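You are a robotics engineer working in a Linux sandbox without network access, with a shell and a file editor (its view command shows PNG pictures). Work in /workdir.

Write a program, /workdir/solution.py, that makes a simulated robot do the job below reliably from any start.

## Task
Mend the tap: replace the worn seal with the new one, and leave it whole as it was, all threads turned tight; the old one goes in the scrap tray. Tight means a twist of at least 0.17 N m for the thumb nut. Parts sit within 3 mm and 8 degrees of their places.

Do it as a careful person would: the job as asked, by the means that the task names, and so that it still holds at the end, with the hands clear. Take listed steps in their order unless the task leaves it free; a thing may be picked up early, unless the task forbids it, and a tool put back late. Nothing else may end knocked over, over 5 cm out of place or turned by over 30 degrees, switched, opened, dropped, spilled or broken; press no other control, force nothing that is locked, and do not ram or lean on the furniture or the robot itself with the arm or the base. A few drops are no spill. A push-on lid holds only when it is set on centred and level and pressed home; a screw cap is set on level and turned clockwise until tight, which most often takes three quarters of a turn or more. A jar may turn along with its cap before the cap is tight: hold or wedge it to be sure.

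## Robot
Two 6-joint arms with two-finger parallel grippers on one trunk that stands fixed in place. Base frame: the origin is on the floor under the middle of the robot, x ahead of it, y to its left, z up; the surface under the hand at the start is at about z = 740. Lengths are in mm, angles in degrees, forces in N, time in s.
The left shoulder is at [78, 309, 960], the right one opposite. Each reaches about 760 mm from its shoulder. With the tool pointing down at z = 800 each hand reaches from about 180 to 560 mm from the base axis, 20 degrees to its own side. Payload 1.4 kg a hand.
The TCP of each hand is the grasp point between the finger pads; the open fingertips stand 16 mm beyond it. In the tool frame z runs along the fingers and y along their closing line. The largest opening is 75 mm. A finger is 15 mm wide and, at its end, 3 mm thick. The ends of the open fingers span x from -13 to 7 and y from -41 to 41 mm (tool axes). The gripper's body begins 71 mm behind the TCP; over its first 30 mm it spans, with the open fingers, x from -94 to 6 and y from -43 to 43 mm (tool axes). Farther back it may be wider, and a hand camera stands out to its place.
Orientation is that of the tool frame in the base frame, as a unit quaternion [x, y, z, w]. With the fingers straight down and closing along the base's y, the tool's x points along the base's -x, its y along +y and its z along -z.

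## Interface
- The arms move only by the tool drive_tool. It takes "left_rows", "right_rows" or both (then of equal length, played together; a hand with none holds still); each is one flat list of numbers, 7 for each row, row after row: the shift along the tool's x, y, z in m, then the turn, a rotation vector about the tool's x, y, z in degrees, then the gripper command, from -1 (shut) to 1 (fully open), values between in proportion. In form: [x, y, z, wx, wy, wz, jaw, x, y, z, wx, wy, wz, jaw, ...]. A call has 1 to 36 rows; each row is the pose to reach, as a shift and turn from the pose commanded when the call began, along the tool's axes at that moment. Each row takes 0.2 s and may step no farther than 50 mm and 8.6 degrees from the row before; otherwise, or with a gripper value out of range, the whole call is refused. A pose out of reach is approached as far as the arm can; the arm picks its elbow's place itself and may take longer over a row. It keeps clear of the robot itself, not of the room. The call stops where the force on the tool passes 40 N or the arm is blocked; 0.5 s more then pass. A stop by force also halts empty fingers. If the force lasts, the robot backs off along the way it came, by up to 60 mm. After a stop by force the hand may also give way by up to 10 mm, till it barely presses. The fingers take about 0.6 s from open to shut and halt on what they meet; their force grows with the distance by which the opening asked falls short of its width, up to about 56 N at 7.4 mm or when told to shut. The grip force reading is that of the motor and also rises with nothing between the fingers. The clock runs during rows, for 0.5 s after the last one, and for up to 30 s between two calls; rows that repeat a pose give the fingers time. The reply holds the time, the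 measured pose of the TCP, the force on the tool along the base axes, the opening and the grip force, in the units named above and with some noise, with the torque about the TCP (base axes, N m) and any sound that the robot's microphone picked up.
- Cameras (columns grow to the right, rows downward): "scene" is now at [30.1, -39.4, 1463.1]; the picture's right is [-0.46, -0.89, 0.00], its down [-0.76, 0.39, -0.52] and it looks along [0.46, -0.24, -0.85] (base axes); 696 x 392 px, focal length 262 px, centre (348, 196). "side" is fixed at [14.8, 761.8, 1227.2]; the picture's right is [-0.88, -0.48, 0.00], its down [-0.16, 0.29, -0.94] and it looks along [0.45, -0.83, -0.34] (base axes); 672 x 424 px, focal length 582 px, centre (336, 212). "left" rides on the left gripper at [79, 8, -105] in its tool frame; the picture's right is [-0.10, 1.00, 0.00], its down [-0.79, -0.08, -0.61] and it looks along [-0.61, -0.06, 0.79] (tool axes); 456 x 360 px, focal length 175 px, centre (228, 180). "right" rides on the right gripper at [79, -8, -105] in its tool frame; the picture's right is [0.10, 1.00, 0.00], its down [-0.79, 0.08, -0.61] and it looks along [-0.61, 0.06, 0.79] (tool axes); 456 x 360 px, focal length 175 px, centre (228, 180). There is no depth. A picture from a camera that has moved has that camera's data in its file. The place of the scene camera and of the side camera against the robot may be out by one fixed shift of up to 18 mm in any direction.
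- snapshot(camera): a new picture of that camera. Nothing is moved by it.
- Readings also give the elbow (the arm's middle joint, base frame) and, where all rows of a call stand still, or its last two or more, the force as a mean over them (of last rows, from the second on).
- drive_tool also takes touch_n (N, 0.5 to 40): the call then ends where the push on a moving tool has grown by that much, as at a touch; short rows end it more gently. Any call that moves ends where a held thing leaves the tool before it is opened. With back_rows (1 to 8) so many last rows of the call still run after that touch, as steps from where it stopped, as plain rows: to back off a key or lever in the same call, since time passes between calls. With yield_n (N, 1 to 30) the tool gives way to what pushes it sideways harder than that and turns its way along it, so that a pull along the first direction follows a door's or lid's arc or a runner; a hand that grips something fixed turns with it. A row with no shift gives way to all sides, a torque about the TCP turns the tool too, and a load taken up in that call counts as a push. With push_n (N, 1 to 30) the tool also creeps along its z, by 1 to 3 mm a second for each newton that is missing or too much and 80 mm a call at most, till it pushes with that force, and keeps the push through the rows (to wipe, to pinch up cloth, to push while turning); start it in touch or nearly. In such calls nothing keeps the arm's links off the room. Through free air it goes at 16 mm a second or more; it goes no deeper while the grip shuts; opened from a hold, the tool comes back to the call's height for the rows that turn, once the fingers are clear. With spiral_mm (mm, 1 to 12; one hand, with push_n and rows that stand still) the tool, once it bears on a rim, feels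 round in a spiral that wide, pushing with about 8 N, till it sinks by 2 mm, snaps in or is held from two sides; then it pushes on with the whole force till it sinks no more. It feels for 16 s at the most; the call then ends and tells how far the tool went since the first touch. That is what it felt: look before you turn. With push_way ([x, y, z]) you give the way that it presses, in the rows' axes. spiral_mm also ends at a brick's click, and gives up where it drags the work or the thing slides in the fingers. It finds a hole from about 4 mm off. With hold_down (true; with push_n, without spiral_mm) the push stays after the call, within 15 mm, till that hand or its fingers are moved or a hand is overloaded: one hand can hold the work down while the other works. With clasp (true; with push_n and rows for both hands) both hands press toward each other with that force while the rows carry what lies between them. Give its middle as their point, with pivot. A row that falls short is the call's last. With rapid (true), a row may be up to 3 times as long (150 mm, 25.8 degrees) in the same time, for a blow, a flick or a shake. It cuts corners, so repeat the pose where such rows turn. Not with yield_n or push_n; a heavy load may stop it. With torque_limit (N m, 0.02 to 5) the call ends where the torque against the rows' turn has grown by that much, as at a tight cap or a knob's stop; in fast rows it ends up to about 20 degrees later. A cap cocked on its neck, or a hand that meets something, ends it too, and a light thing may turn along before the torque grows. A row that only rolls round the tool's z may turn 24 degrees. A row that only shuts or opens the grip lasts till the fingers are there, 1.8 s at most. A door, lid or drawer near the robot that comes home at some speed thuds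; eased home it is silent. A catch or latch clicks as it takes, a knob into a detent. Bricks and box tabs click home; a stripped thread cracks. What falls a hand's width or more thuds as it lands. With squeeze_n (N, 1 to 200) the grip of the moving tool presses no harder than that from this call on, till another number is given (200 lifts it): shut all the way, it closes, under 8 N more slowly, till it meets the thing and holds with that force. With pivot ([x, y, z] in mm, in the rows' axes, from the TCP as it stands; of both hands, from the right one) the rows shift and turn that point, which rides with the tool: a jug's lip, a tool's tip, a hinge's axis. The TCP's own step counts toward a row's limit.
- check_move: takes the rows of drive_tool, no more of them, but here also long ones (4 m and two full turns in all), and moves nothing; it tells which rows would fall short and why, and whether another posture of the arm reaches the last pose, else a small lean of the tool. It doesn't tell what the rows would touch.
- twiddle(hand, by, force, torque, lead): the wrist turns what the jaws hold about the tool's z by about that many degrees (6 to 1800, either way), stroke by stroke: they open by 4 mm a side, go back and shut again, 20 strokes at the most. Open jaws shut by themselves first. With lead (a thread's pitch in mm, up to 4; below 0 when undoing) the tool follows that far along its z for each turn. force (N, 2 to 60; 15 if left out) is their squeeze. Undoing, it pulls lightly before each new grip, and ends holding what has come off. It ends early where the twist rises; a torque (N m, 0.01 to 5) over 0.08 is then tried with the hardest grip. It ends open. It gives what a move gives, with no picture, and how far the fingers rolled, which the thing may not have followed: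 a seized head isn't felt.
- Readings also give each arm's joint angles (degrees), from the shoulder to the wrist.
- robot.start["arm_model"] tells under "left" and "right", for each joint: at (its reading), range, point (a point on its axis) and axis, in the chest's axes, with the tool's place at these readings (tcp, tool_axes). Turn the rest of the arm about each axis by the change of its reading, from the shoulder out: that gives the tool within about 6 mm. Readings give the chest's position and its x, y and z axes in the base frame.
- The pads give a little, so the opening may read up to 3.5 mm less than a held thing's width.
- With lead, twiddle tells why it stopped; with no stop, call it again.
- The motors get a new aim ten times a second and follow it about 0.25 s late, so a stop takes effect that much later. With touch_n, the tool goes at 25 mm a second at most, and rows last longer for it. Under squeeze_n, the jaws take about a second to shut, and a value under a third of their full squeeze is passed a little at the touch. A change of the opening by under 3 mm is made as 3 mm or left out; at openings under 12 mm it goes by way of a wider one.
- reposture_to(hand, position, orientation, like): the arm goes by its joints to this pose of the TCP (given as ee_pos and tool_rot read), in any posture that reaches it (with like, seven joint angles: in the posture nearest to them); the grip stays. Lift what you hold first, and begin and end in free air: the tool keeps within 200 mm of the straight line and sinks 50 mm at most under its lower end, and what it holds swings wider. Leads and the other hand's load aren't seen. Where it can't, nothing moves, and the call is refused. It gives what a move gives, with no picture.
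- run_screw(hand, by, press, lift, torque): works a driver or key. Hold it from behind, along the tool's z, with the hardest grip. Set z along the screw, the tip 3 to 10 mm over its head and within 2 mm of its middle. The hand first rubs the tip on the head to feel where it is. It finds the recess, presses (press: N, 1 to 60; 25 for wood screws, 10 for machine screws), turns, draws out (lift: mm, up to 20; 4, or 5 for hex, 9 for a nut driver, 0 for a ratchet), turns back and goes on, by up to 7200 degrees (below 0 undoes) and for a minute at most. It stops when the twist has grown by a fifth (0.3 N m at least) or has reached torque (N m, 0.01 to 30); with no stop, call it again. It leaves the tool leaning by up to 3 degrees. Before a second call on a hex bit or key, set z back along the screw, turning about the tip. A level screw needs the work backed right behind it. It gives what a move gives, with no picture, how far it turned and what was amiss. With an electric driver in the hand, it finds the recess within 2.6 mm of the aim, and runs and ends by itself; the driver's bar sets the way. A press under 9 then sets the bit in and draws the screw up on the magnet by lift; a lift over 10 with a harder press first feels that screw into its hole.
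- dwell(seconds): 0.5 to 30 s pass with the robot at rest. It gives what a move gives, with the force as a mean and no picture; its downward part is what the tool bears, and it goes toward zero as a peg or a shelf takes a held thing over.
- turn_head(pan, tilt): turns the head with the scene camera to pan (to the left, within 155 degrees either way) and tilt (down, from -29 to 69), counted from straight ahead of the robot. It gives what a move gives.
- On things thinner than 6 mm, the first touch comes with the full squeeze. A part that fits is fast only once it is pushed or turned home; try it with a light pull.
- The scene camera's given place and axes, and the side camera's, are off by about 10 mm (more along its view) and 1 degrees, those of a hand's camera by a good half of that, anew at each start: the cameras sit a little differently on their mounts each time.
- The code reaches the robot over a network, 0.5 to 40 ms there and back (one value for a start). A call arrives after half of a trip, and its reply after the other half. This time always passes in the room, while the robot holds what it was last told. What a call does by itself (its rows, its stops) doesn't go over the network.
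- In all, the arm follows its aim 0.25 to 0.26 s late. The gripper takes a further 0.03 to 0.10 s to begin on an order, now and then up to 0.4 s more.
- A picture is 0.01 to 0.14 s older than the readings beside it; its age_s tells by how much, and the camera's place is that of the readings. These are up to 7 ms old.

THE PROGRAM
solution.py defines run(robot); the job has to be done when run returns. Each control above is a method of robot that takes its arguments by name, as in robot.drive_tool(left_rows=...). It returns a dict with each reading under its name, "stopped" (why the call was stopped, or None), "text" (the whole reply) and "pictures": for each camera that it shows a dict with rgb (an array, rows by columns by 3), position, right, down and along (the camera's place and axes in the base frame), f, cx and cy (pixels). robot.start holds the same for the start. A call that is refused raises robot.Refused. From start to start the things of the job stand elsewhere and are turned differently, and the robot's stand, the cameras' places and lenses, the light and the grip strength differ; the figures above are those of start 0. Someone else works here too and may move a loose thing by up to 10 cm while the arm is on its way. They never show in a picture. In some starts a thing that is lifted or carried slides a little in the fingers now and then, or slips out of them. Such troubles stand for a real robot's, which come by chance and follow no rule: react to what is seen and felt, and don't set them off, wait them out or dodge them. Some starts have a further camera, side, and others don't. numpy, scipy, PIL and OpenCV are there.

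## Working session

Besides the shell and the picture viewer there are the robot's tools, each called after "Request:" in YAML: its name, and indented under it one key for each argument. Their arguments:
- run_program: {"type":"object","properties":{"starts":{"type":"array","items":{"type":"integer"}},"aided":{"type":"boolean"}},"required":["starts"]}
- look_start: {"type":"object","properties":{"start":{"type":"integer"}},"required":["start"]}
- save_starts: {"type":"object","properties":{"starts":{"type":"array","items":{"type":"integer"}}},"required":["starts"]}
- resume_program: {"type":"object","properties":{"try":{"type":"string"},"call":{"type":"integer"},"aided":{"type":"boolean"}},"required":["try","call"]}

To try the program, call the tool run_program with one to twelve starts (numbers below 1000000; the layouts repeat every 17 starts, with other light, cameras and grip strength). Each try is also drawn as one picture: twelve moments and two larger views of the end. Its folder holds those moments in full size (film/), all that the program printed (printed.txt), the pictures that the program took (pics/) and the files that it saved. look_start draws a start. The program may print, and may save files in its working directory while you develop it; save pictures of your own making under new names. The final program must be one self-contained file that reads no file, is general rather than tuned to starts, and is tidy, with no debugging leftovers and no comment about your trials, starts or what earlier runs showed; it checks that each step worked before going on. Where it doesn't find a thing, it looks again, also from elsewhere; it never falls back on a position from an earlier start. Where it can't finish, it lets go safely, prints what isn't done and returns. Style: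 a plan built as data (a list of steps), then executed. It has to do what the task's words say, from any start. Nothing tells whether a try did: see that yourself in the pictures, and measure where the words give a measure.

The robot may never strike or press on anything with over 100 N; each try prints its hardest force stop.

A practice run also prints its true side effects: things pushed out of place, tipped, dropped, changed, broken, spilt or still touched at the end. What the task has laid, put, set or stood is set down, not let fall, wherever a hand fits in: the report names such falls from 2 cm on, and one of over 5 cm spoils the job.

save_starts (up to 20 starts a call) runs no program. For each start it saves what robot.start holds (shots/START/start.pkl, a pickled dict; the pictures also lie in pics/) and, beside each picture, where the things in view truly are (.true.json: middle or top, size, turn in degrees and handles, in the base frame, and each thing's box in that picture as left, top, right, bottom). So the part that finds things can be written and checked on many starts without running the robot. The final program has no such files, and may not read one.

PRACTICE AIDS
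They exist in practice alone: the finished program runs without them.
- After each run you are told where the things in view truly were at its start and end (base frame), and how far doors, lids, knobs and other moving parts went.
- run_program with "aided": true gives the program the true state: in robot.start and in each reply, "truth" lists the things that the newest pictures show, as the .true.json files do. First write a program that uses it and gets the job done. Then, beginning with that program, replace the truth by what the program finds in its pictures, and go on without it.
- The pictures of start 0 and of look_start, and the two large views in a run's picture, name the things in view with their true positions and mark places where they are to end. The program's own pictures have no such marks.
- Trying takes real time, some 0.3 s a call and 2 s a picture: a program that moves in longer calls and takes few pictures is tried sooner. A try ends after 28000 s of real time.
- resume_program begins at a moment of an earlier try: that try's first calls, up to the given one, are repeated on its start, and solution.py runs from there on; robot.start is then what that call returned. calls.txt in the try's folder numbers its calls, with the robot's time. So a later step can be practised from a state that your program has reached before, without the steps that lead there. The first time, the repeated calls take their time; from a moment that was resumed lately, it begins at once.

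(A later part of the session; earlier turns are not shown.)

```bash
cd /workdir; wc -l src/*
```

```text
  116 src/a_geo.py
  175 src/b_shapes.py
  207 src/c_vision.py
  279 src/d_arm.py
  261 src/e_rig.py
  420 src/f_hands.py
  417 src/g_job.py
 1875 total
```

```bash
cd /workdir; cat src/a_geo.py src/b_shapes.py
```

```text
"""Mend the filling tap: strip it down to the seal, swap the seal, build it up again and tighten it.

Lengths are in mm and angles in degrees. The work is planned in the stand's frame: its origin lies on the
board under the middle of the tap, z is up, the studs stand along y and the lever is on the side of -x.
The arms are soft and misread their place, so every pose that matters comes from the hand cameras, by
fitting the edges of simple solids to the pictures.
"""
import functools
import itertools
from dataclasses import dataclass

import cv2
import numpy as np
from scipy.ndimage import gaussian_filter1d
from scipy.spatial.transform import Rotation


class Trouble(Exception):
    """A step did not work."""


class Stopped(Trouble):
    """The robot has stopped a move."""


class Lost(Trouble):
    """A part is not where it was believed to be."""

    def __init__(self, part):
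        super().__init__(f'the {part.name} is not where it was')
        self.part = part


# ---------------------------------------------------------------- poses

UP = np.array([0.0, 0.0, 1.0])


def pose(p=(0, 0, 0), R=None):
    T = np.eye(4)
    T[:3, 3] = p
    if R is not None:
        T[:3, :3] = R
    return T


def inv(T):
    return pose(-T[:3, :3].T @ T[:3, 3], T[:3, :3].T)


def apply(T, P):
    return np.asarray(P, float) @ T[:3, :3].T + T[:3, 3]


def rot(v):
    return cv2.Rodrigues(np.radians(np.asarray(v, float)))[0]


def rotvec(R):
    return Rotation.from_matrix(R[:3, :3]).as_rotvec(degrees=True)


def nudge(T, d, about=None):
    """T turned by d[3:] about a point and shifted by d[:3], all in the outer frame."""
    about = T[:3, 3] if about is None else np.asarray(about, float)
    R = rot(d[3:])
    return pose(R @ (T[:3, 3] - about) + about + d[:3], R @ T[:3, :3])


def gap(A, B):
    """The nudge that takes B to A."""
    return np.r_[A[:3, 3] - B[:3, 3], rotvec(A[:3, :3] @ B[:3, :3].T)]


def between(poses, step, turn):
    """Poses along straight lines from the first of them through the others, in steps no longer than these."""
    for A, B in zip(poses, poses[1:]):
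        d = gap(B, A)
        pieces = int(max(norm(d[:3]) / step, norm(d[3:]) / turn)) + 1
        yield from (nudge(A, d * (k + 1) / pieces) for k in range(pieces))


def raised(T, dz):
    return pose(T[:3, 3] + dz * UP, T[:3, :3])


def flat(x, y, z=0.0, yaw=0.0):
    return pose((x, y, z), rot(yaw * UP))


def yaw_of(T):
    return np.degrees(np.arctan2(-T[0, 1], T[1, 1]))


def lean_of(T):
    return np.degrees(np.arccos(np.clip(T[2, 2], -1, 1)))


def hand_pose(point, yaw, tilt):
    """The fingers down at a point, closing level, reaching out by tilt toward the heading yaw."""
    return pose(point, rot(yaw * UP) @ rot((0, 180 - tilt, 0)))


def wrapped(angle):
    return (angle + 180) % 360 - 180


def both(R):
    """A turn of axes, for shifts and turns alike."""
    return np.kron(np.eye(2), R[:3, :3])


def norm(v):
    return np.linalg.norm(v, axis=-1)


# ---------------------------------------------------------------- shapes

def oblong(hx, hy, r=0.0, at=(0, 0), n=5):
    corners = np.array([(1, 1), (-1, 1), (-1, -1), (1, -1)], float)
    if r == 0:
        return corners * (hx, hy) + at
    arcs = np.radians(90 * np.arange(4)[:, None] + np.linspace(0, 90, n))
    rounded = (corners * (hx - r, hy - r))[:, None] + r * np.stack([np.cos(arcs), np.sin(arcs)], -1)
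    return rounded.reshape(-1, 2) + at


def disc(r, at=(0, 0), n=32):
    a = np.arange(n) * 2 * np.pi / n
    return np.c_[np.cos(a), np.sin(a)] * r * (0.5 + 0.5 / np.cos(np.pi / n)) + at


class Solid:
    """A convex prism or frustum. cue tells how its outline looks in a picture, crease how its inner edges do.

    A hollow one only has an outline: it hides nothing and stands in no hand's way.
    """

    def __init__(self, outline, z0, z1, cue=None, crease=None, top=None, T=None, step=3.0, foot=True, rim=True,
                 hollow=False):
        self.cue, self.crease, self.hollow = cue, crease, hollow
        n = len(outline)
        lo = np.c_[outline, np.full(n, z0)]
        hi = np.c_[outline if top is None else top, np.full(n, z1)]
        after = np.roll(np.arange(n), -1)
        sides = np.cross(lo[after] - lo, hi - lo)
        normals = np.vstack([sides / norm(sides)[:, None], UP, -UP])
        anchors = np.vstack([lo, hi[0], lo[0]])
        edges = [(hi[i], hi[after[i]], i, n) for i in range(n) if rim]
        edges += [(lo[i], lo[after[i]], i, n + 1) for i in range(n) if foot]
        edges += [(lo[i], hi[i], (i - 1) % n, i) for i in range(n) if z1 - z0 > 3]
        points, tangents, faces = [], [], []
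        for a, b, face, other in edges:
            k = max(1, round(norm(b - a) / step))
            points.append(a + (b - a) * ((np.arange(k) + 0.5) / k)[:, None])
            tangents += [(b - a) / norm(b - a)] * k
            faces += [(face, other)] * k
        T = np.eye(4) if T is None else T
        self.points, self.corners = apply(T, np.vstack(points)), apply(T, np.vstack([lo, hi]))
        self.tangents, self.normals = np.array(tangents) @ T[:3, :3].T, normals @ T[:3, :3].T
        self.faces = np.array(faces)
        self.offsets = (self.normals * apply(T, anchors)).sum(1)
        self.sharp = (self.normals[self.faces[:, 0]] * self.normals[self.faces[:, 1]]).sum(1) < 0.6
        self.middle = self.corners.mean(0)
        self.radius = norm(self.corners - self.middle).max()

    def hides(self, eye, P, margin=-0.3):
        """Which of the points P lie behind this solid, grown by margin, as seen from eye."""
        hidden = np.zeros(len(P), bool)
        rays = P - eye
        near = norm(np.cross(rays, self.middle - eye)) < (self.radius + 3 + margin) * norm(rays)
        slope = rays[near] @ self.normals.T
        with np.errstate(divide='ignore', invalid='ignore'):
            t = (self.offsets + margin - self.normals @ eye) / slope
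        enter, leave = np.where(slope < 0, t, -np.inf).max(1), np.where(slope > 0, t, np.inf).min(1)
        hidden[near] = (enter < leave) & (enter < 1) & (leave > 0)
        return hidden

    def distance(self, P):
        return (P @ self.normals.T - self.offsets).max(1)


def spot(r, z, cue, at=(0, 0)):
    """A round mark or opening in a top face."""
    return Solid(disc(r, at, 24), z - 0.1, z + 0.01, cue, foot=False)


STUDS = [(0, 46.0), (0, -46.0)]
STUD_TOP = 104.0
BOARD_THICKNESS = 12.0
SIDEWAYS = pose(R=rot((0, -90, 0)))

BOARD = [Solid(oblong(130, 350), -BOARD_THICKNESS, 0, 'green', step=10)]
BEYOND = Solid(oblong(50, 600, at=(260, 0)), 0, 300, step=300)  # what stands behind the board is left alone
STAND = [
    Solid(oblong(55.2, 75.2, 3.5, n=3), 2.8, 16, 'on green'),
    Solid(oblong(5, 40.4, at=(-43.1, 0)), 17.9, 18, 'light', 'light', foot=False),
    Solid(disc(16), 16, 36),
    Solid(oblong(23.2, 56.2, 8), 36, 46.1, 'any', 'any'),
    Solid(disc(21.5), 46, 48),
    *(Solid(disc(2.8, at, 12), 48, STUD_TOP, 'any', foot=False) for at in STUDS),
]
TRAY_FLOOR = 4.0
TRAY = [
    Solid(oblong(45.3, 55.4, 12.5), 2.8, 28, 'red', hollow=True),
    Solid(oblong(43, 53, 12), 3, TRAY_FLOOR, step=20),
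    *(Solid(oblong(1, 47, at=(x, 0)), 3, 27.5, step=20) for x in (43.6, -43.6)),
    *(Solid(oblong(37, 1, at=(0, y)), 3, 27.5, step=20) for y in (53.7, -53.7)),
]
NUT = [
    Solid(disc(7, n=16), 0, 5, 'any', rim=False),
    Solid(disc(12.2), 5, 16, 'any', rim=False),
    spot(12.1, 16, 'brass'),
    *(Solid(disc(3, n=24), z - 0.05, z + 0.05, 'dark') for z in (0, 16)),
]
FLANGE = [
    Solid(oblong(23.2, 56.2, 8), 0.7, 9.7, 'any', 'any'),
    Solid(disc(14), 9, 14, 'any', foot=False),
    Solid(disc(9), 14, 58, 'any', foot=False),
    *(spot(3.1, 9.7, 'dark', at) for at in STUDS),
]
BODY = [
    Solid(disc(23.5), 0, 34.4, 'any', 'any', foot=False),
    spot(7.1, 34.4, 'dark'),
    Solid(disc(7, (18.5, 0), 12), 20, 28.5, T=SIDEWAYS),
    Solid(disc(5.5, (18.5, 0), 6), 28.5, 34.5, T=SIDEWAYS),
    Solid(oblong(1, 19, at=(-29.5, -11)), 11.5, 25.9, 'any'),
    Solid(oblong(2.8, 29.1, at=(-29.5, -58.4)), 10.8, 26.8, 'red'),
    *(Solid(oblong(9, 16.5, 4, at=(0, y), n=3), 9.6, 25.7, 'any', 'any') for y in (39.7, -39.7)),
    *(Solid(disc(7, at, 20), 0, 34.3, 'any', 'any', foot=False) for at in STUDS),
    *(spot(3.6, 34.3, 'dark', at) for at in STUDS),
]
SEAL = [Solid(disc(18.1), 0, 11.6, 'any', 'any'), spot(9.5, 11.6, 'any')]

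# The hand's frame has the tool's axes and lies at the middle of the pads' ends, a little past the TCP.
PADS = pose((-4, 0, 9))
# Sections of a finger in the tool's frame: z, back x, front x, thickness.
FINGER = [(16, -7.5, 2.9, 2.5), (8, -15.3, 3.0, 4.2), (-2, -22.8, 3.2, 5.7), (-14, -30.1, 3.3, 8.5),
          (-30, -38.8, 3.5, 15.3), (-50, -70.0, 3.8, 23.4), (-66, -90.0, 4.0, 30.0)]
FINGERTIP = 17.5  # how far past the TCP a finger touches


def fingers(opening):
    solids = []
    for side in (1, -1):
        cuts = [oblong((front - back) / 2, t / 2, at=((front + back) / 2, side * (opening + t) / 2))
                for _, back, front, t in FINGER]
        for i in range(len(FINGER) - 1):
            solids.append(Solid(cuts[i + 1], FINGER[i + 1][0], FINGER[i][0], 'dark' if i < 4 else None, top=cuts[i],
                                T=inv(PADS), step=1.5, foot=False, rim=i == 0))
    return solids + [Solid(oblong(52, 62, at=(-44, 0)), -130, -58, T=inv(PADS), step=15)]


def hand_cloud(opening):
    """Points all over the fingers, the gripper, its camera and the wrist, in the hand's frame."""
    sections = np.array(FINGER[::-1])
    points = []
    for z in np.linspace(-66, FINGERTIP, 22):
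        back, front, t = (np.interp(z, sections[:, 0], column) for column in sections[:, 1:].T)
        points += [(x, side * (opening / 2 + y), z) for x in np.linspace(back, front, int((front - back) / 6) + 2)
                   for y in (0, t / 2, t) for side in (1, -1)]
    points += itertools.product(range(-96, 9, 8), range(-64, 65, 8), [-68])
    points += itertools.product(range(55, 112, 8), range(-32, 33, 8), range(-135, -86, 12))
    points += [(x, y, z) for x, y in disc(45, (-44, 0), 16) for z in range(-260, -70, 15)]
    return apply(inv(PADS), points)


class Relief:
    """The height of the board and of what stands on it, with each thing grown sideways by a margin."""

    def __init__(self, parts, margin, ground=0.0):
        self.height = np.full((400, 600), ground - BOARD_THICKNESS, np.float32)
        blocks = [BOARD[0].corners + ground * UP, BEYOND.corners]
        blocks += [apply(part.pose, solid.corners) for part in parts for solid in part.solids if not solid.hollow]
        for corners in sorted(blocks, key=lambda c: c[:, 2].max()):
            if corners[:, 2].max() >= ground - BOARD_THICKNESS:
                hull = cv2.convexHull(self.cells(corners)[:, ::-1].copy())
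                cv2.fillConvexPoly(self.height, hull, corners[:, 2].max())
        self.height = cv2.dilate(self.height, cv2.getStructuringElement(cv2.MORPH_ELLIPSE, (margin + 1,) * 2))

    def cells(self, P):
        size = np.array(self.height.shape)
        return np.clip(np.rint(P[:, :2] / 2 + size // 2), 0, size - 1).astype(np.int32)

    def under(self, P):
        return self.height[tuple(self.cells(P).T)]

    def room(self, P):
        return (P[:, 2] - self.under(P)).min()
```

```bash
cd /workdir; cat src/c_vision.py src/d_arm.py
```

```text
# ---------------------------------------------------------------- pictures

# Weights of red, green and blue that fall from the inside of an outline to its outside.
CUES = {'green': (-0.5, 1, -0.5), 'on green': (0.5, -1, 0.5), 'red': (1, -0.7, -0.3), 'brass': (0.8, 0.1, -0.9),
        'light': (0.4, 0.3, 0.3), 'dark': (-0.4, -0.3, -0.3)}


class Picture:
    def __init__(self, data):
        self.rgb = np.asarray(data['rgb'])
        self.image = self.rgb.astype(np.float32)
        self.focal = float(data['f'])
        self.centre = np.array([data['cx'], data['cy']], float) - 0.5
        axes = np.column_stack([data['right'], data['down'], data['along']])
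        self.read = pose(data['position'], Rotation.from_matrix(axes).as_matrix())
        self.size = np.array(self.rgb.shape[1::-1])
        self.score = 0.0  # how well the board and the stand have been made out in it

    def project(self, P):
        return self.focal * P[..., :2] / np.maximum(P[..., 2:], 1e-3) + self.centre

    def ray(self, uv):
        uv = np.asarray(uv, float)
        return np.concatenate([(uv - self.centre) / self.focal, np.ones(uv.shape[:-1] + (1,))], -1)

    def shows(self, P, margin=3):
        uv = self.project(P)
        return (P[..., 2] > 25) & (uv > margin).all(-1) & (uv < self.size - 1 - margin).all(-1)

    def grain(self):
        """For each of eight directions, how clear an edge across it lies within two pixels (0 to 1)."""
        smooth = cv2.GaussianBlur(self.image, (0, 0), 0.8)
        gx, gy = (cv2.Sobel(smooth, -1, *order, scale=1 / 8) for order in ((1, 0), (0, 1)))
        light = np.sqrt(np.maximum(smooth.mean(2), 25) / 100)
        across = np.array([norm(gx * np.cos(a) + gy * np.sin(a)) for a in np.arange(8) * np.pi / 8], np.float32)
        clear = np.minimum(across / (12 * light), 1) * (across / (across.max(0) + 0.1)) ** 6
        return np.array([cv2.GaussianBlur(cv2.dilate(layer, np.ones((3, 3))), (0, 0), 1) for layer in clear])

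    def sample(self, uv):
        uv = uv.astype(np.float32)
        return cv2.remap(self.image, uv[..., 0], uv[..., 1], cv2.INTER_CUBIC, borderMode=cv2.BORDER_REPLICATE)


def unhidden(P, groups, margin):
    """Which points of the camera's frame no solid hides; groups holds (solids, pose in the camera's frame)."""
    free = np.ones(len(P), bool)
    for solids, T in groups:
        back = inv(T)
        local = apply(back, P)
        for solid in solids:
            if not solid.hollow:
                free[free] = ~solid.hides(back[:3, 3], local[free], margin)
    return free


def outline(pic, solids, T, others=()):
    """The edge points that a thing at T in the camera's frame shows, with their outward normals in the picture."""
    eye = inv(T)[:3, 3]
    points, tangents, middles, cues = [], [], [], []
    for solid in solids:
        front = (solid.normals @ eye > solid.offsets)[solid.faces]
        for chosen, cue in ((front[:, 0] != front[:, 1], solid.cue), (front.all(1) & solid.sharp, solid.crease)):
            if cue:
                points.append(solid.points[chosen])
                tangents.append(solid.tangents[chosen])
                middles.append(np.tile(solid.middle, (chosen.sum(), 1)))
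                cues += [cue] * chosen.sum()
    points = np.vstack(points)
    P = apply(T, points)
    seen = pic.shows(P)
    seen[seen] = unhidden(P[seen], [(solids, T)], -0.3)
    seen[seen] = unhidden(P[seen], others, 0.8)
    planes = np.cross(P, np.vstack(tangents) @ T[:3, :3].T)
    planes *= -np.sign((planes * apply(T, np.vstack(middles))).sum(1))[:, None]
    edges = dict(point=points, uv=pic.project(P), cue=np.array(cues),
                 normal=planes[:, :2] / np.maximum(norm(planes[:, :2]), 1e-9)[:, None])
    return {key: value[seen] for key, value in edges.items()}


def seek(pic, edges, reach):
    """How far along each normal the likeliest edge lies, in pixels, and how clear it is (0 to 1)."""
    t = np.arange(-reach - 2, reach + 2.01, 0.5)
    line = edges['uv'][:, None] + edges['normal'][:, None] * t[:, None]
    along = (edges['normal'][:, ::-1] * (1, -1))[:, None]
    profile = sum(pic.sample(line + k * along) for k in (-1, 0, 1)) / 3
    fall = -2 * gaussian_filter1d(profile, 1.3, axis=1, order=1)
    strength = norm(fall) / 1.7
    for cue, weights in CUES.items():
        strength[edges['cue'] == cue] = fall[edges['cue'] == cue] @ weights
    strength = strength[:, 3:-3] / np.sqrt(np.maximum(profile.mean((1, 2)), 25) / 100)[:, None]
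    t, mid = t[4:-4], strength[:, 1:-1]
    peak = (mid >= strength[:, :-2]) & (mid > strength[:, 2:]) & (mid > 2)
    merit = np.where(peak, np.sqrt(np.abs(mid)) * np.exp(-0.5 * (t / (0.8 * reach)) ** 2), 0)
    best, rows = merit.argmax(1), np.arange(len(merit))
    a, b, c = (strength[rows, best + k] for k in range(3))
    found = merit.max(1) > 0
    offset = t[best] + 0.25 * (a - c) / np.minimum(a - 2 * b + c, -1e-6)
    return np.where(found, offset, 0), np.where(found, np.minimum(b / 8, 1), 0)


def sensitivity(pic, P, normals, about):
    """How far each edge point moves along its normal for a nudge about a point."""
    g = np.c_[normals, -(normals * P[:, :2]).sum(1) / P[:, 2]] * (pic.focal / P[:, 2:])
    return np.c_[g, np.radians(np.cross(P - about, g))]


class Fit:
    """The pose of a thing in a camera's frame, from its edges and from a guess with the covariance spread.

    Nudges are taken about the thing's origin. score is the share of its visible edges that were found.
    """

    def __init__(self, pic, solids, guess, spread, others=(), start=np.zeros(6)):
        self.T, self.score, self.gain = nudge(guess, start), 0.0, np.zeros((6, 6))
        edges = outline(pic, solids, self.T, others)
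        self.count = len(edges['uv'])
        if self.count < 8:
            return
        J = sensitivity(pic, apply(guess, edges['point']), edges['normal'], guess[:3, 3])
        doubt = (1.2 if start.any() else 3) * np.sqrt(np.percentile((J @ spread * J).sum(1), 80))
        belief = np.linalg.inv(spread)
        for reach in [r for r in (30, 22, 16, 11, 8, 6, 4) if r < doubt] + [3, 3, 2, 2]:
            edges = outline(pic, solids, self.T, others)
            coloured = edges['cue'] != 'any'
            if reach > 5 and coloured.sum() > 20:
                edges = {key: value[coloured] for key, value in edges.items()}
            if len(edges['uv']) < 8:
                self.score = 0.0
                return
            offset, clear = seek(pic, edges, reach)
            goal = edges['uv'] + edges['normal'] * offset[:, None]
            for scale in reach * np.array([0.5, 0.35, 0.25, 0.25]):
                P = apply(self.T, edges['point'])
                miss = ((goal - pic.project(P)) * edges['normal']).sum(1)
                J = sensitivity(pic, P, edges['normal'], self.T[:3, 3])
                weight = 0.25 * clear / (scale * (1 + (miss / scale) ** 2)) ** 2
                self.gain = J.T @ (J * weight[:, None])
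                pull = J.T @ (weight * miss) + belief @ gap(guess, self.T)
                self.T = nudge(self.T, np.linalg.solve(self.gain + belief, pull))
            self.score = np.mean((clear > 0.3) & (np.abs(miss) < 0.8))
            self.count = len(miss)


def best_fit(pic, solids, guess, spread, others=()):
    """The best of the fits that begin at the guess and round it, since a fit may halt at the wrong edges."""
    best = Fit(pic, solids, guess, spread, others)
    variances, axes = np.linalg.eigh(spread[:3, :3])
    for variance, axis, far in [(v, a, far) for v, a in zip(variances, axes.T) for far in (1.5, -1.5) if v > 1]:
        if best.score < 0.88:
            fit = Fit(pic, solids, guess, spread, others, far * spread[:, :3] @ axis / np.sqrt(variance))
            best = fit if fit.score > best.score + 0.02 and fit.count > 0.7 * best.count else best
    return best


def sweep(pic, solids, view, T, reach, others):
    """Slide a thing on the board round T till its edges best meet the picture's; gives the merit and the pose."""
    edges = outline(pic, solids, view @ T, others)
    if len(edges['uv']) < 20:
        return 0.0, T
    step = 2 * norm((view @ T)[:3, 3]) / pic.focal
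    shifts = np.array(list(itertools.product(*[np.arange(-reach, reach + step, step)] * 2, [0])))
    few = slice(None, None, len(edges['uv']) // 120 + 1)
    uv = pic.project(apply(view @ T, edges['point'][few]) + (shifts @ view[:3, :3].T)[:, None])
    u, v = np.clip(np.rint(uv), 0, pic.size - 1).astype(int).T
    directions = np.rint(np.arctan2(*edges['normal'][few].T[::-1]) * 8 / np.pi).astype(int) % 8
    merits = pic.grain[directions[:, None], v, u].mean(0)
    return merits.max(), pose(shifts[merits.argmax()]) @ T


def uncovered(pic, groups):
    """Which pixels lie well clear of these groups of solids."""
    mask = np.zeros(pic.size[::-1], np.uint8)
    for solids, T in groups:
        for P in (apply(T, solid.corners) for solid in solids):
            if P[:, 2].min() > 10:
                cv2.fillConvexPoly(mask, cv2.convexHull(np.int32(16 * pic.project(P))), 1, shift=4)
    return cv2.dilate(mask, np.ones((5, 5))) == 0


def greenness(rgb):
    return np.log((np.maximum(rgb[..., 1], 0) + 6) / (np.maximum(rgb[..., 0], 0) + 6))


def brassy(rgb):
    red, green, blue = np.moveaxis(rgb + 6, -1, 0)
    return (red > 1.88 * blue) & (green > 0.52 * red)


class Blot:
    """Something unknown in a picture, at these pixels; area is about its size in square mm."""

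    def __init__(self, pic, view, middle, pixels):
        camera = inv(view)
        self.eye, self.ray = camera[:3, 3], camera[:3, :3] @ pic.ray(middle)
        self.area = pixels * (apply(view, self.point(10))[2] / pic.focal) ** 2

    def point(self, z):
        """The point at the height z that is seen in its middle."""
        return self.eye + self.ray * (z - self.eye[2]) / min(self.ray[2], -0.01)


def spread_of(sigmas, axes):
    """The covariance of a nudge with these errors along and about the given axes."""
    return both(axes) @ np.diag(np.square(sigmas)) @ both(axes).T


# ---------------------------------------------------------------- arms

PLAY = np.array([0.18, 0.08, 0.03, 0.02, 0.07, 0.07])  # how far each link trails its motor's reading
FRICTION = np.array([0.32, 1.15, 0.75, 0.65, 0.6, 0.55]) + PLAY  # how far each link trails its command
SLIP = np.array([0.12, 0.16, 0.3, 0.2, 0.12, 0.15])  # how unevenly each joint comes to rest
STIFFNESS = np.array([80.0, 50, 100, 9.5, 8.5, 10])  # N m a radian
LAG = np.array([0, 0, 0, 0.6, 0.6, 0.6])  # by how many rows the wrist follows later than the arm
PACE = np.array([3.5, 3.5, 5, 5, 6, 7])  # how far each joint turns in a row of a long move
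SHOULDER = np.eye(6)[1]
STRAIGHT, BENT = 38.0, 58.0  # the elbow is never straighter than the first, and steadier from the second on
WIDEST = 75.0


def glide(start, end):
    """Joint angles on a straight way between two sets of them, setting off and arriving gently."""
    share = np.linspace(0, 1, int(1.5 * np.max(np.abs(end - start) / PACE)) + 4)[1:, None]
    return list(start + (end - start) * share ** 2 * (3 - 2 * share))


class Arm:
    """One arm: its kinematics, and moves in the board's frame that lead each joint by its friction."""

    def __init__(self, rig, side, index):
        start = rig.robot.start
        model = start['arm_model'][side]
        chest = pose(start['chest position'], np.transpose(start['chest axes']))
        self.rig, self.robot, self.side = rig, rig.robot, side
        self.sign = 1 if side == 'left' else -1
        self.errors = slice(6 * index, 6 * index + 6)
        self.used = [i for i, (low, high) in enumerate(model['range']) if high > low]
        self.zero = np.array(model['at'])[self.used]
        self.limits = np.array(model['range'])[self.used]
        self.pivots = apply(chest, np.array(model['point'])[self.used])
        axes = np.array(model['axis'])[self.used] @ chest[:3, :3].T
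        self.axes = axes / norm(axes)[:, None]
        tool_axes = Rotation.from_matrix(np.transpose(model['tool_axes'])).as_matrix()
        self.home = chest @ pose(model['tcp'], tool_axes) @ PADS
        self.q, self.slack = np.array(start[side + '_joint angles'], float)[self.used], np.zeros(6)
        self.note(start)
        self.command = self.forward(self.q)[0]
        self.mount_read = inv(Picture(start['pictures'][side]).read) @ self.forward(self.q)[0]
        self.mount, self.mount_score = self.mount_read, 0.0
        self.trail = np.c_[np.zeros(6), FRICTION, np.ones(6)]  # each joint's sag, friction and give under load
        self.trail_spread = np.array([np.diag([0.4, 0.25 * f, 0.25]) ** 2 for f in FRICTION])
        self.trusted = self.trail.copy()  # the same, from before the hand last came near anything
        self.way, self.turned = np.zeros(6), self.q
        self.stale = False  # whether a stop has left the commanded pose in doubt
        self.load = 0.0
        self.jaw = WIDEST
        self.travel = np.zeros(6)

    # ---- kinematics in the base frame

    def forward(self, q):
        """The hand's pose at these joint angles, and its nudge for a degree of each joint."""
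        T, axes, pivots = np.eye(4), [], []
        for axis, pivot, angle in zip(self.axes, self.pivots, q - self.zero):
            axes.append(T[:3, :3] @ axis)
            pivots.append(apply(T, pivot))
            R = rot(axis * angle)
            T = T @ pose(pivot - R @ pivot, R)
        T = T @ self.home
        return T, np.c_[np.radians(np.cross(axes, T[:3, 3] - pivots)), axes].T

    def inverse(self, goal, q):
        """The joint angles near q that come nearest to the goal, and how far off they stay."""
        for _ in range(40):
            T, J = self.forward(q)
            miss = gap(goal, T)
            if norm(miss) < 0.02:
                break
            step = np.linalg.solve(J.T @ J + 1e-3 * np.eye(6), J.T @ miss)
            q = q + step * min(1, 15 / np.abs(step).max())
        return q, norm(miss)

    def read(self, motors):
        self.q = np.clip(self.q, motors - PLAY, motors + PLAY)
        self.slack = self.q - motors

    def note(self, reply):
        q = np.array(reply[self.side + '_joint angles'], float)[self.used]
        T, J = self.forward(q)
        tcp = (T @ inv(PADS))[:3, 3]
        fine = J[:3].T @ np.linalg.solve(J[:3] @ J[:3].T + 10 * np.eye(3), reply[self.side + '_ee_pos'] - tcp)
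        self.read(q + fine)
        self.opening = float(reply[self.side + '_opening'])
        self.force = np.array(reply[self.side + '_force'], float)
        self.torque = np.array(reply[self.side + '_torque'], float)

    # ---- poses in the board's frame

    @property
    def error(self):
        return self.rig.state[self.errors]

    def pose_at(self, q):
        return inv(self.rig.board) @ self.forward(q + self.error)[0]

    @property
    def pose(self):
        return self.pose_at(self.q)

    def joints(self, T, near=None):
        """The readings at which the hand truly is at T, or None."""
        near = np.array([-self.heading(T), 35, 80, 35, 90, 0]) if near is None else near + self.error
        q, miss = self.inverse(self.rig.board @ T, near)
        inside = (q > self.limits[:, 0] + 3) & (q < self.limits[:, 1] - 3)
        return q - self.error if miss < 0.02 and inside.all() and q[2] > 22 else None

    def must_reach(self, T, near=None):
        q = self.joints(T, near)
        if q is None:
            raise Trouble(f'the {self.side} hand cannot reach its goal')
        return q

    def bend(self, *poses):
        """How far the elbow stays bent at all these poses; 0 if one is out of reach."""
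        return min(0 if q is None else q[2] for q in map(self.joints, poses))

    def offset(self, T):
        return T[:2, 3] - apply(inv(self.rig.board), self.pivots[0])[:2]

    def heading(self, T):
        """The direction from the arm's base to a pose."""
        return np.degrees(np.arctan2(*self.offset(T)[::-1]))

    # ---- moves

    def burden(self, q, way):
        """For each joint, what its sag, its friction and its give are multiplied by."""
        levers = np.degrees(self.forward(q)[1][2]) / 1000
        strain = 1 + SHOULDER * 1.5 * (np.abs(levers) - 0.45)
        return np.c_[np.ones(6), way * strain, np.degrees(levers * self.load / STIFFNESS)]

    def drive(self, q, way):
        """The command that draws the joints to q, each coming this way."""
        return q + (self.burden(q, way) * self.trail).sum(1)

    def learn(self, command, moved):
        """Improve what is known of the joints from where they came to rest in free air, or stuck."""
        if self.stale:
            return
        surprise = np.clip(command - self.drive(self.q, self.way), -1, 1)
        stuck = ~moved & (surprise * self.way > 0.2)
        self.trail_spread[stuck, 0, 0] += 0.3 * surprise[stuck] ** 2
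        for j in np.flatnonzero(moved | stuck):
            h, P = self.burden(self.q, self.way)[j], self.trail_spread[j]
            gain = P @ h / (h @ P @ h + SLIP[j] ** 2)
            self.trail[j] += gain * surprise[j]
            P -= np.outer(gain, h @ P)

    def send(self, commands, jaw=None, **options):
        """Set the fingers to an opening, then play joint commands as rows."""
        jaw = self.jaw if jaw is None else jaw
        pace = 3 if options.get('rapid') else 1
        poses = [self.command] * (jaw != self.jaw)
        poses += between([self.command] + [self.forward(q)[0] for q in commands], 46 * pace, 8.5 * pace)
        for first in range(0, len(poses), 36):
            frame, numbers = PADS @ inv(self.command), []
            for T in poses[first:first + 36]:
                step = frame @ T @ inv(PADS)
                numbers += [*(step[:3, 3] / 1000), *rotvec(step), 2 * jaw / WIDEST - 1]
            before = self.q
            reply = self.robot.drive_tool(**{self.side + '_rows': [float(x) for x in numbers]}, **options)
            self.note(reply)
            self.command, self.jaw = T, jaw
            self.travel += np.abs(self.q - before)
            self.trail_spread[:, 0, 0] += np.minimum(0.004 * norm(self.q - before), 0.25) ** 2
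            if reply['stopped']:
                self.way, self.stale = np.zeros(6), True
                self.command = self.forward(self.q - self.slack)[0]
                raise Stopped(f"the {self.side} hand was stopped: {reply['stopped']}")

    def reset(self, T):
        """Go by the joints to a pose in the base frame; from then on the commanded pose is known."""
        tcp = T @ inv(PADS)
        like = np.zeros(7)
        like[self.used] = self.q
        self.note(self.robot.reposture_to(hand=self.side, position=tcp[:3, 3].tolist(), like=like.tolist(),
                                          orientation=Rotation.from_matrix(tcp[:3, :3]).as_quat().tolist()))
        self.command, self.way, self.stale = T, np.zeros(6), False

    def line(self, since, goal, step, turn):
        """Joint angles that take the hand along a straight line."""
        path = [since]
        for T in between([self.pose_at(since), goal], step, turn):
            path.append(self.must_reach(T, path[-1]))
        return path[1:]

    def climb(self, q, z):
        """Joint angles from q up to a height: straight up while the elbow allows, then by the shoulder alone."""
        path = [q]
        while self.pose_at(q)[2, 3] < z - 1:
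            above = self.joints(raised(self.pose_at(q), 10), q)
            q = self.swung(q, 10) if above is None or above[2] < STRAIGHT else above
            path.append(q)
        return path

    def swung(self, q, rise):
        """The joint angles after the shoulder alone has lifted the hand from q."""
        return q + SHOULDER * rise / self.forward(q)[1][2, 1]

    def above(self, T, rise):
        """The pose from which the shoulder alone lowers the hand to T."""
        return self.pose_at(self.swung(self.must_reach(T, self.q), rise))

    def lead(self, path, since):
        """The commands that draw the joints along a path against friction and lag, and then hold its end."""
        commands, at, around = [], since, [since, *path, path[-1]]
        for last, q, coming in zip(around, path, around[2:]):
            moves = np.abs(q - at) > 0.15
            way = np.where(moves, np.sign(q - at), self.way)
            self.turned = np.where(way != self.way, at, self.turned)
            self.way, at = way, np.where(moves, q, at)
            commands.append(self.drive(q, way) + LAG * (coming - last) / 2)
        return commands + [self.drive(path[-1], self.way)]

    def follow(self, *paths, jaw=None, free=True, **options):
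        """Run along paths of joint angles, pausing after each; free tells that the hand ends in free air."""
        before, since, commands = self.q, self.q, []
        for path in filter(len, paths):
            commands += self.lead(path, since)
            since = path[-1]
        if commands:
            self.send(commands + commands[-1:], jaw, **options)
            self.q = self.q - (self.way != 0) * (self.slack + self.way * PLAY)
            if free:
                self.learn(commands[-1], ((self.q - self.turned) * self.way > 0.4) & (np.abs(self.q - before) > 0.4))

    def move(self, goal, step=25.0, turn=5.0, **options):
        """Move along a straight line."""
        self.follow(self.line(self.q, goal, step, turn), **options)

    def dip(self, depth):
        """Lower the hand by the shoulder alone, which keeps it on a known line."""
        self.way = SHOULDER.copy()
        self.send([self.drive(self.swung(self.q, -share * depth), self.way) for share in (0.25, 0.5, 0.75, 1, 1)])

    def grip(self, jaw, **options):
        """Set the fingers while the joints rest in the middle of their friction."""
        self.way = np.zeros(6)
        self.send([self.drive(self.q, 0)])
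        self.send([self.drive(self.q, 0)], jaw, **options)

    def settle(self, goal, within, height, yaw=2.0, point=(0, 0, 0), tries=10, relent=0.14):
        """Bring a point of the hand to where it is at the goal, moving as few joints as will do.

        From the third try on, the tolerances widen by relent with each.
        """
        scale = 1 / np.array([within, within, height, 1.2, 1.2, yaw])
        offset = pose(point)
        urge = np.zeros(6)
        for count in range(tries):
            miss = gap(goal @ offset, self.pose @ offset) * scale
            if max(norm(miss[:2]), abs(miss[2]), norm(miss[3:5]), abs(miss[5])) < 1 + relent * max(count - 1, 0):
                return True
            J = both(inv(self.rig.board)) @ self.forward(self.q + self.error)[1]
            J[:3] += np.radians(np.cross(J[3:].T, self.pose[:3, :3] @ offset[:3, 3])).T
            J *= scale[:, None]
            choices = [(norm(miss) ** 2, ())]
            for joints in map(list, itertools.chain(*(itertools.combinations(range(6), n) for n in range(1, 7)))):
                step = np.zeros(6)
                step[joints] = np.linalg.lstsq(J[:, joints], miss, rcond=None)[0]
                cost = norm(miss - J @ step) ** 2 + np.sum((J * SLIP)[:, joints] ** 2)
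                choices.append((cost, tuple(step)))
            step = np.array(min(choices)[1])
            if not step.any():
                return True
            before, way = self.q, np.sign(step)
            urge = np.where(way == self.way, urge, 0)
            self.way, self.turned = way, before
            command = self.drive(self.q + step + way * urge, way)
            self.send([command] * 3)
            moved = (self.q - before) * way
            self.learn(command, moved > 0.25)
            urge = np.where((way != 0) & (moved < 0.08), urge + 0.2, 0)
        return False
```

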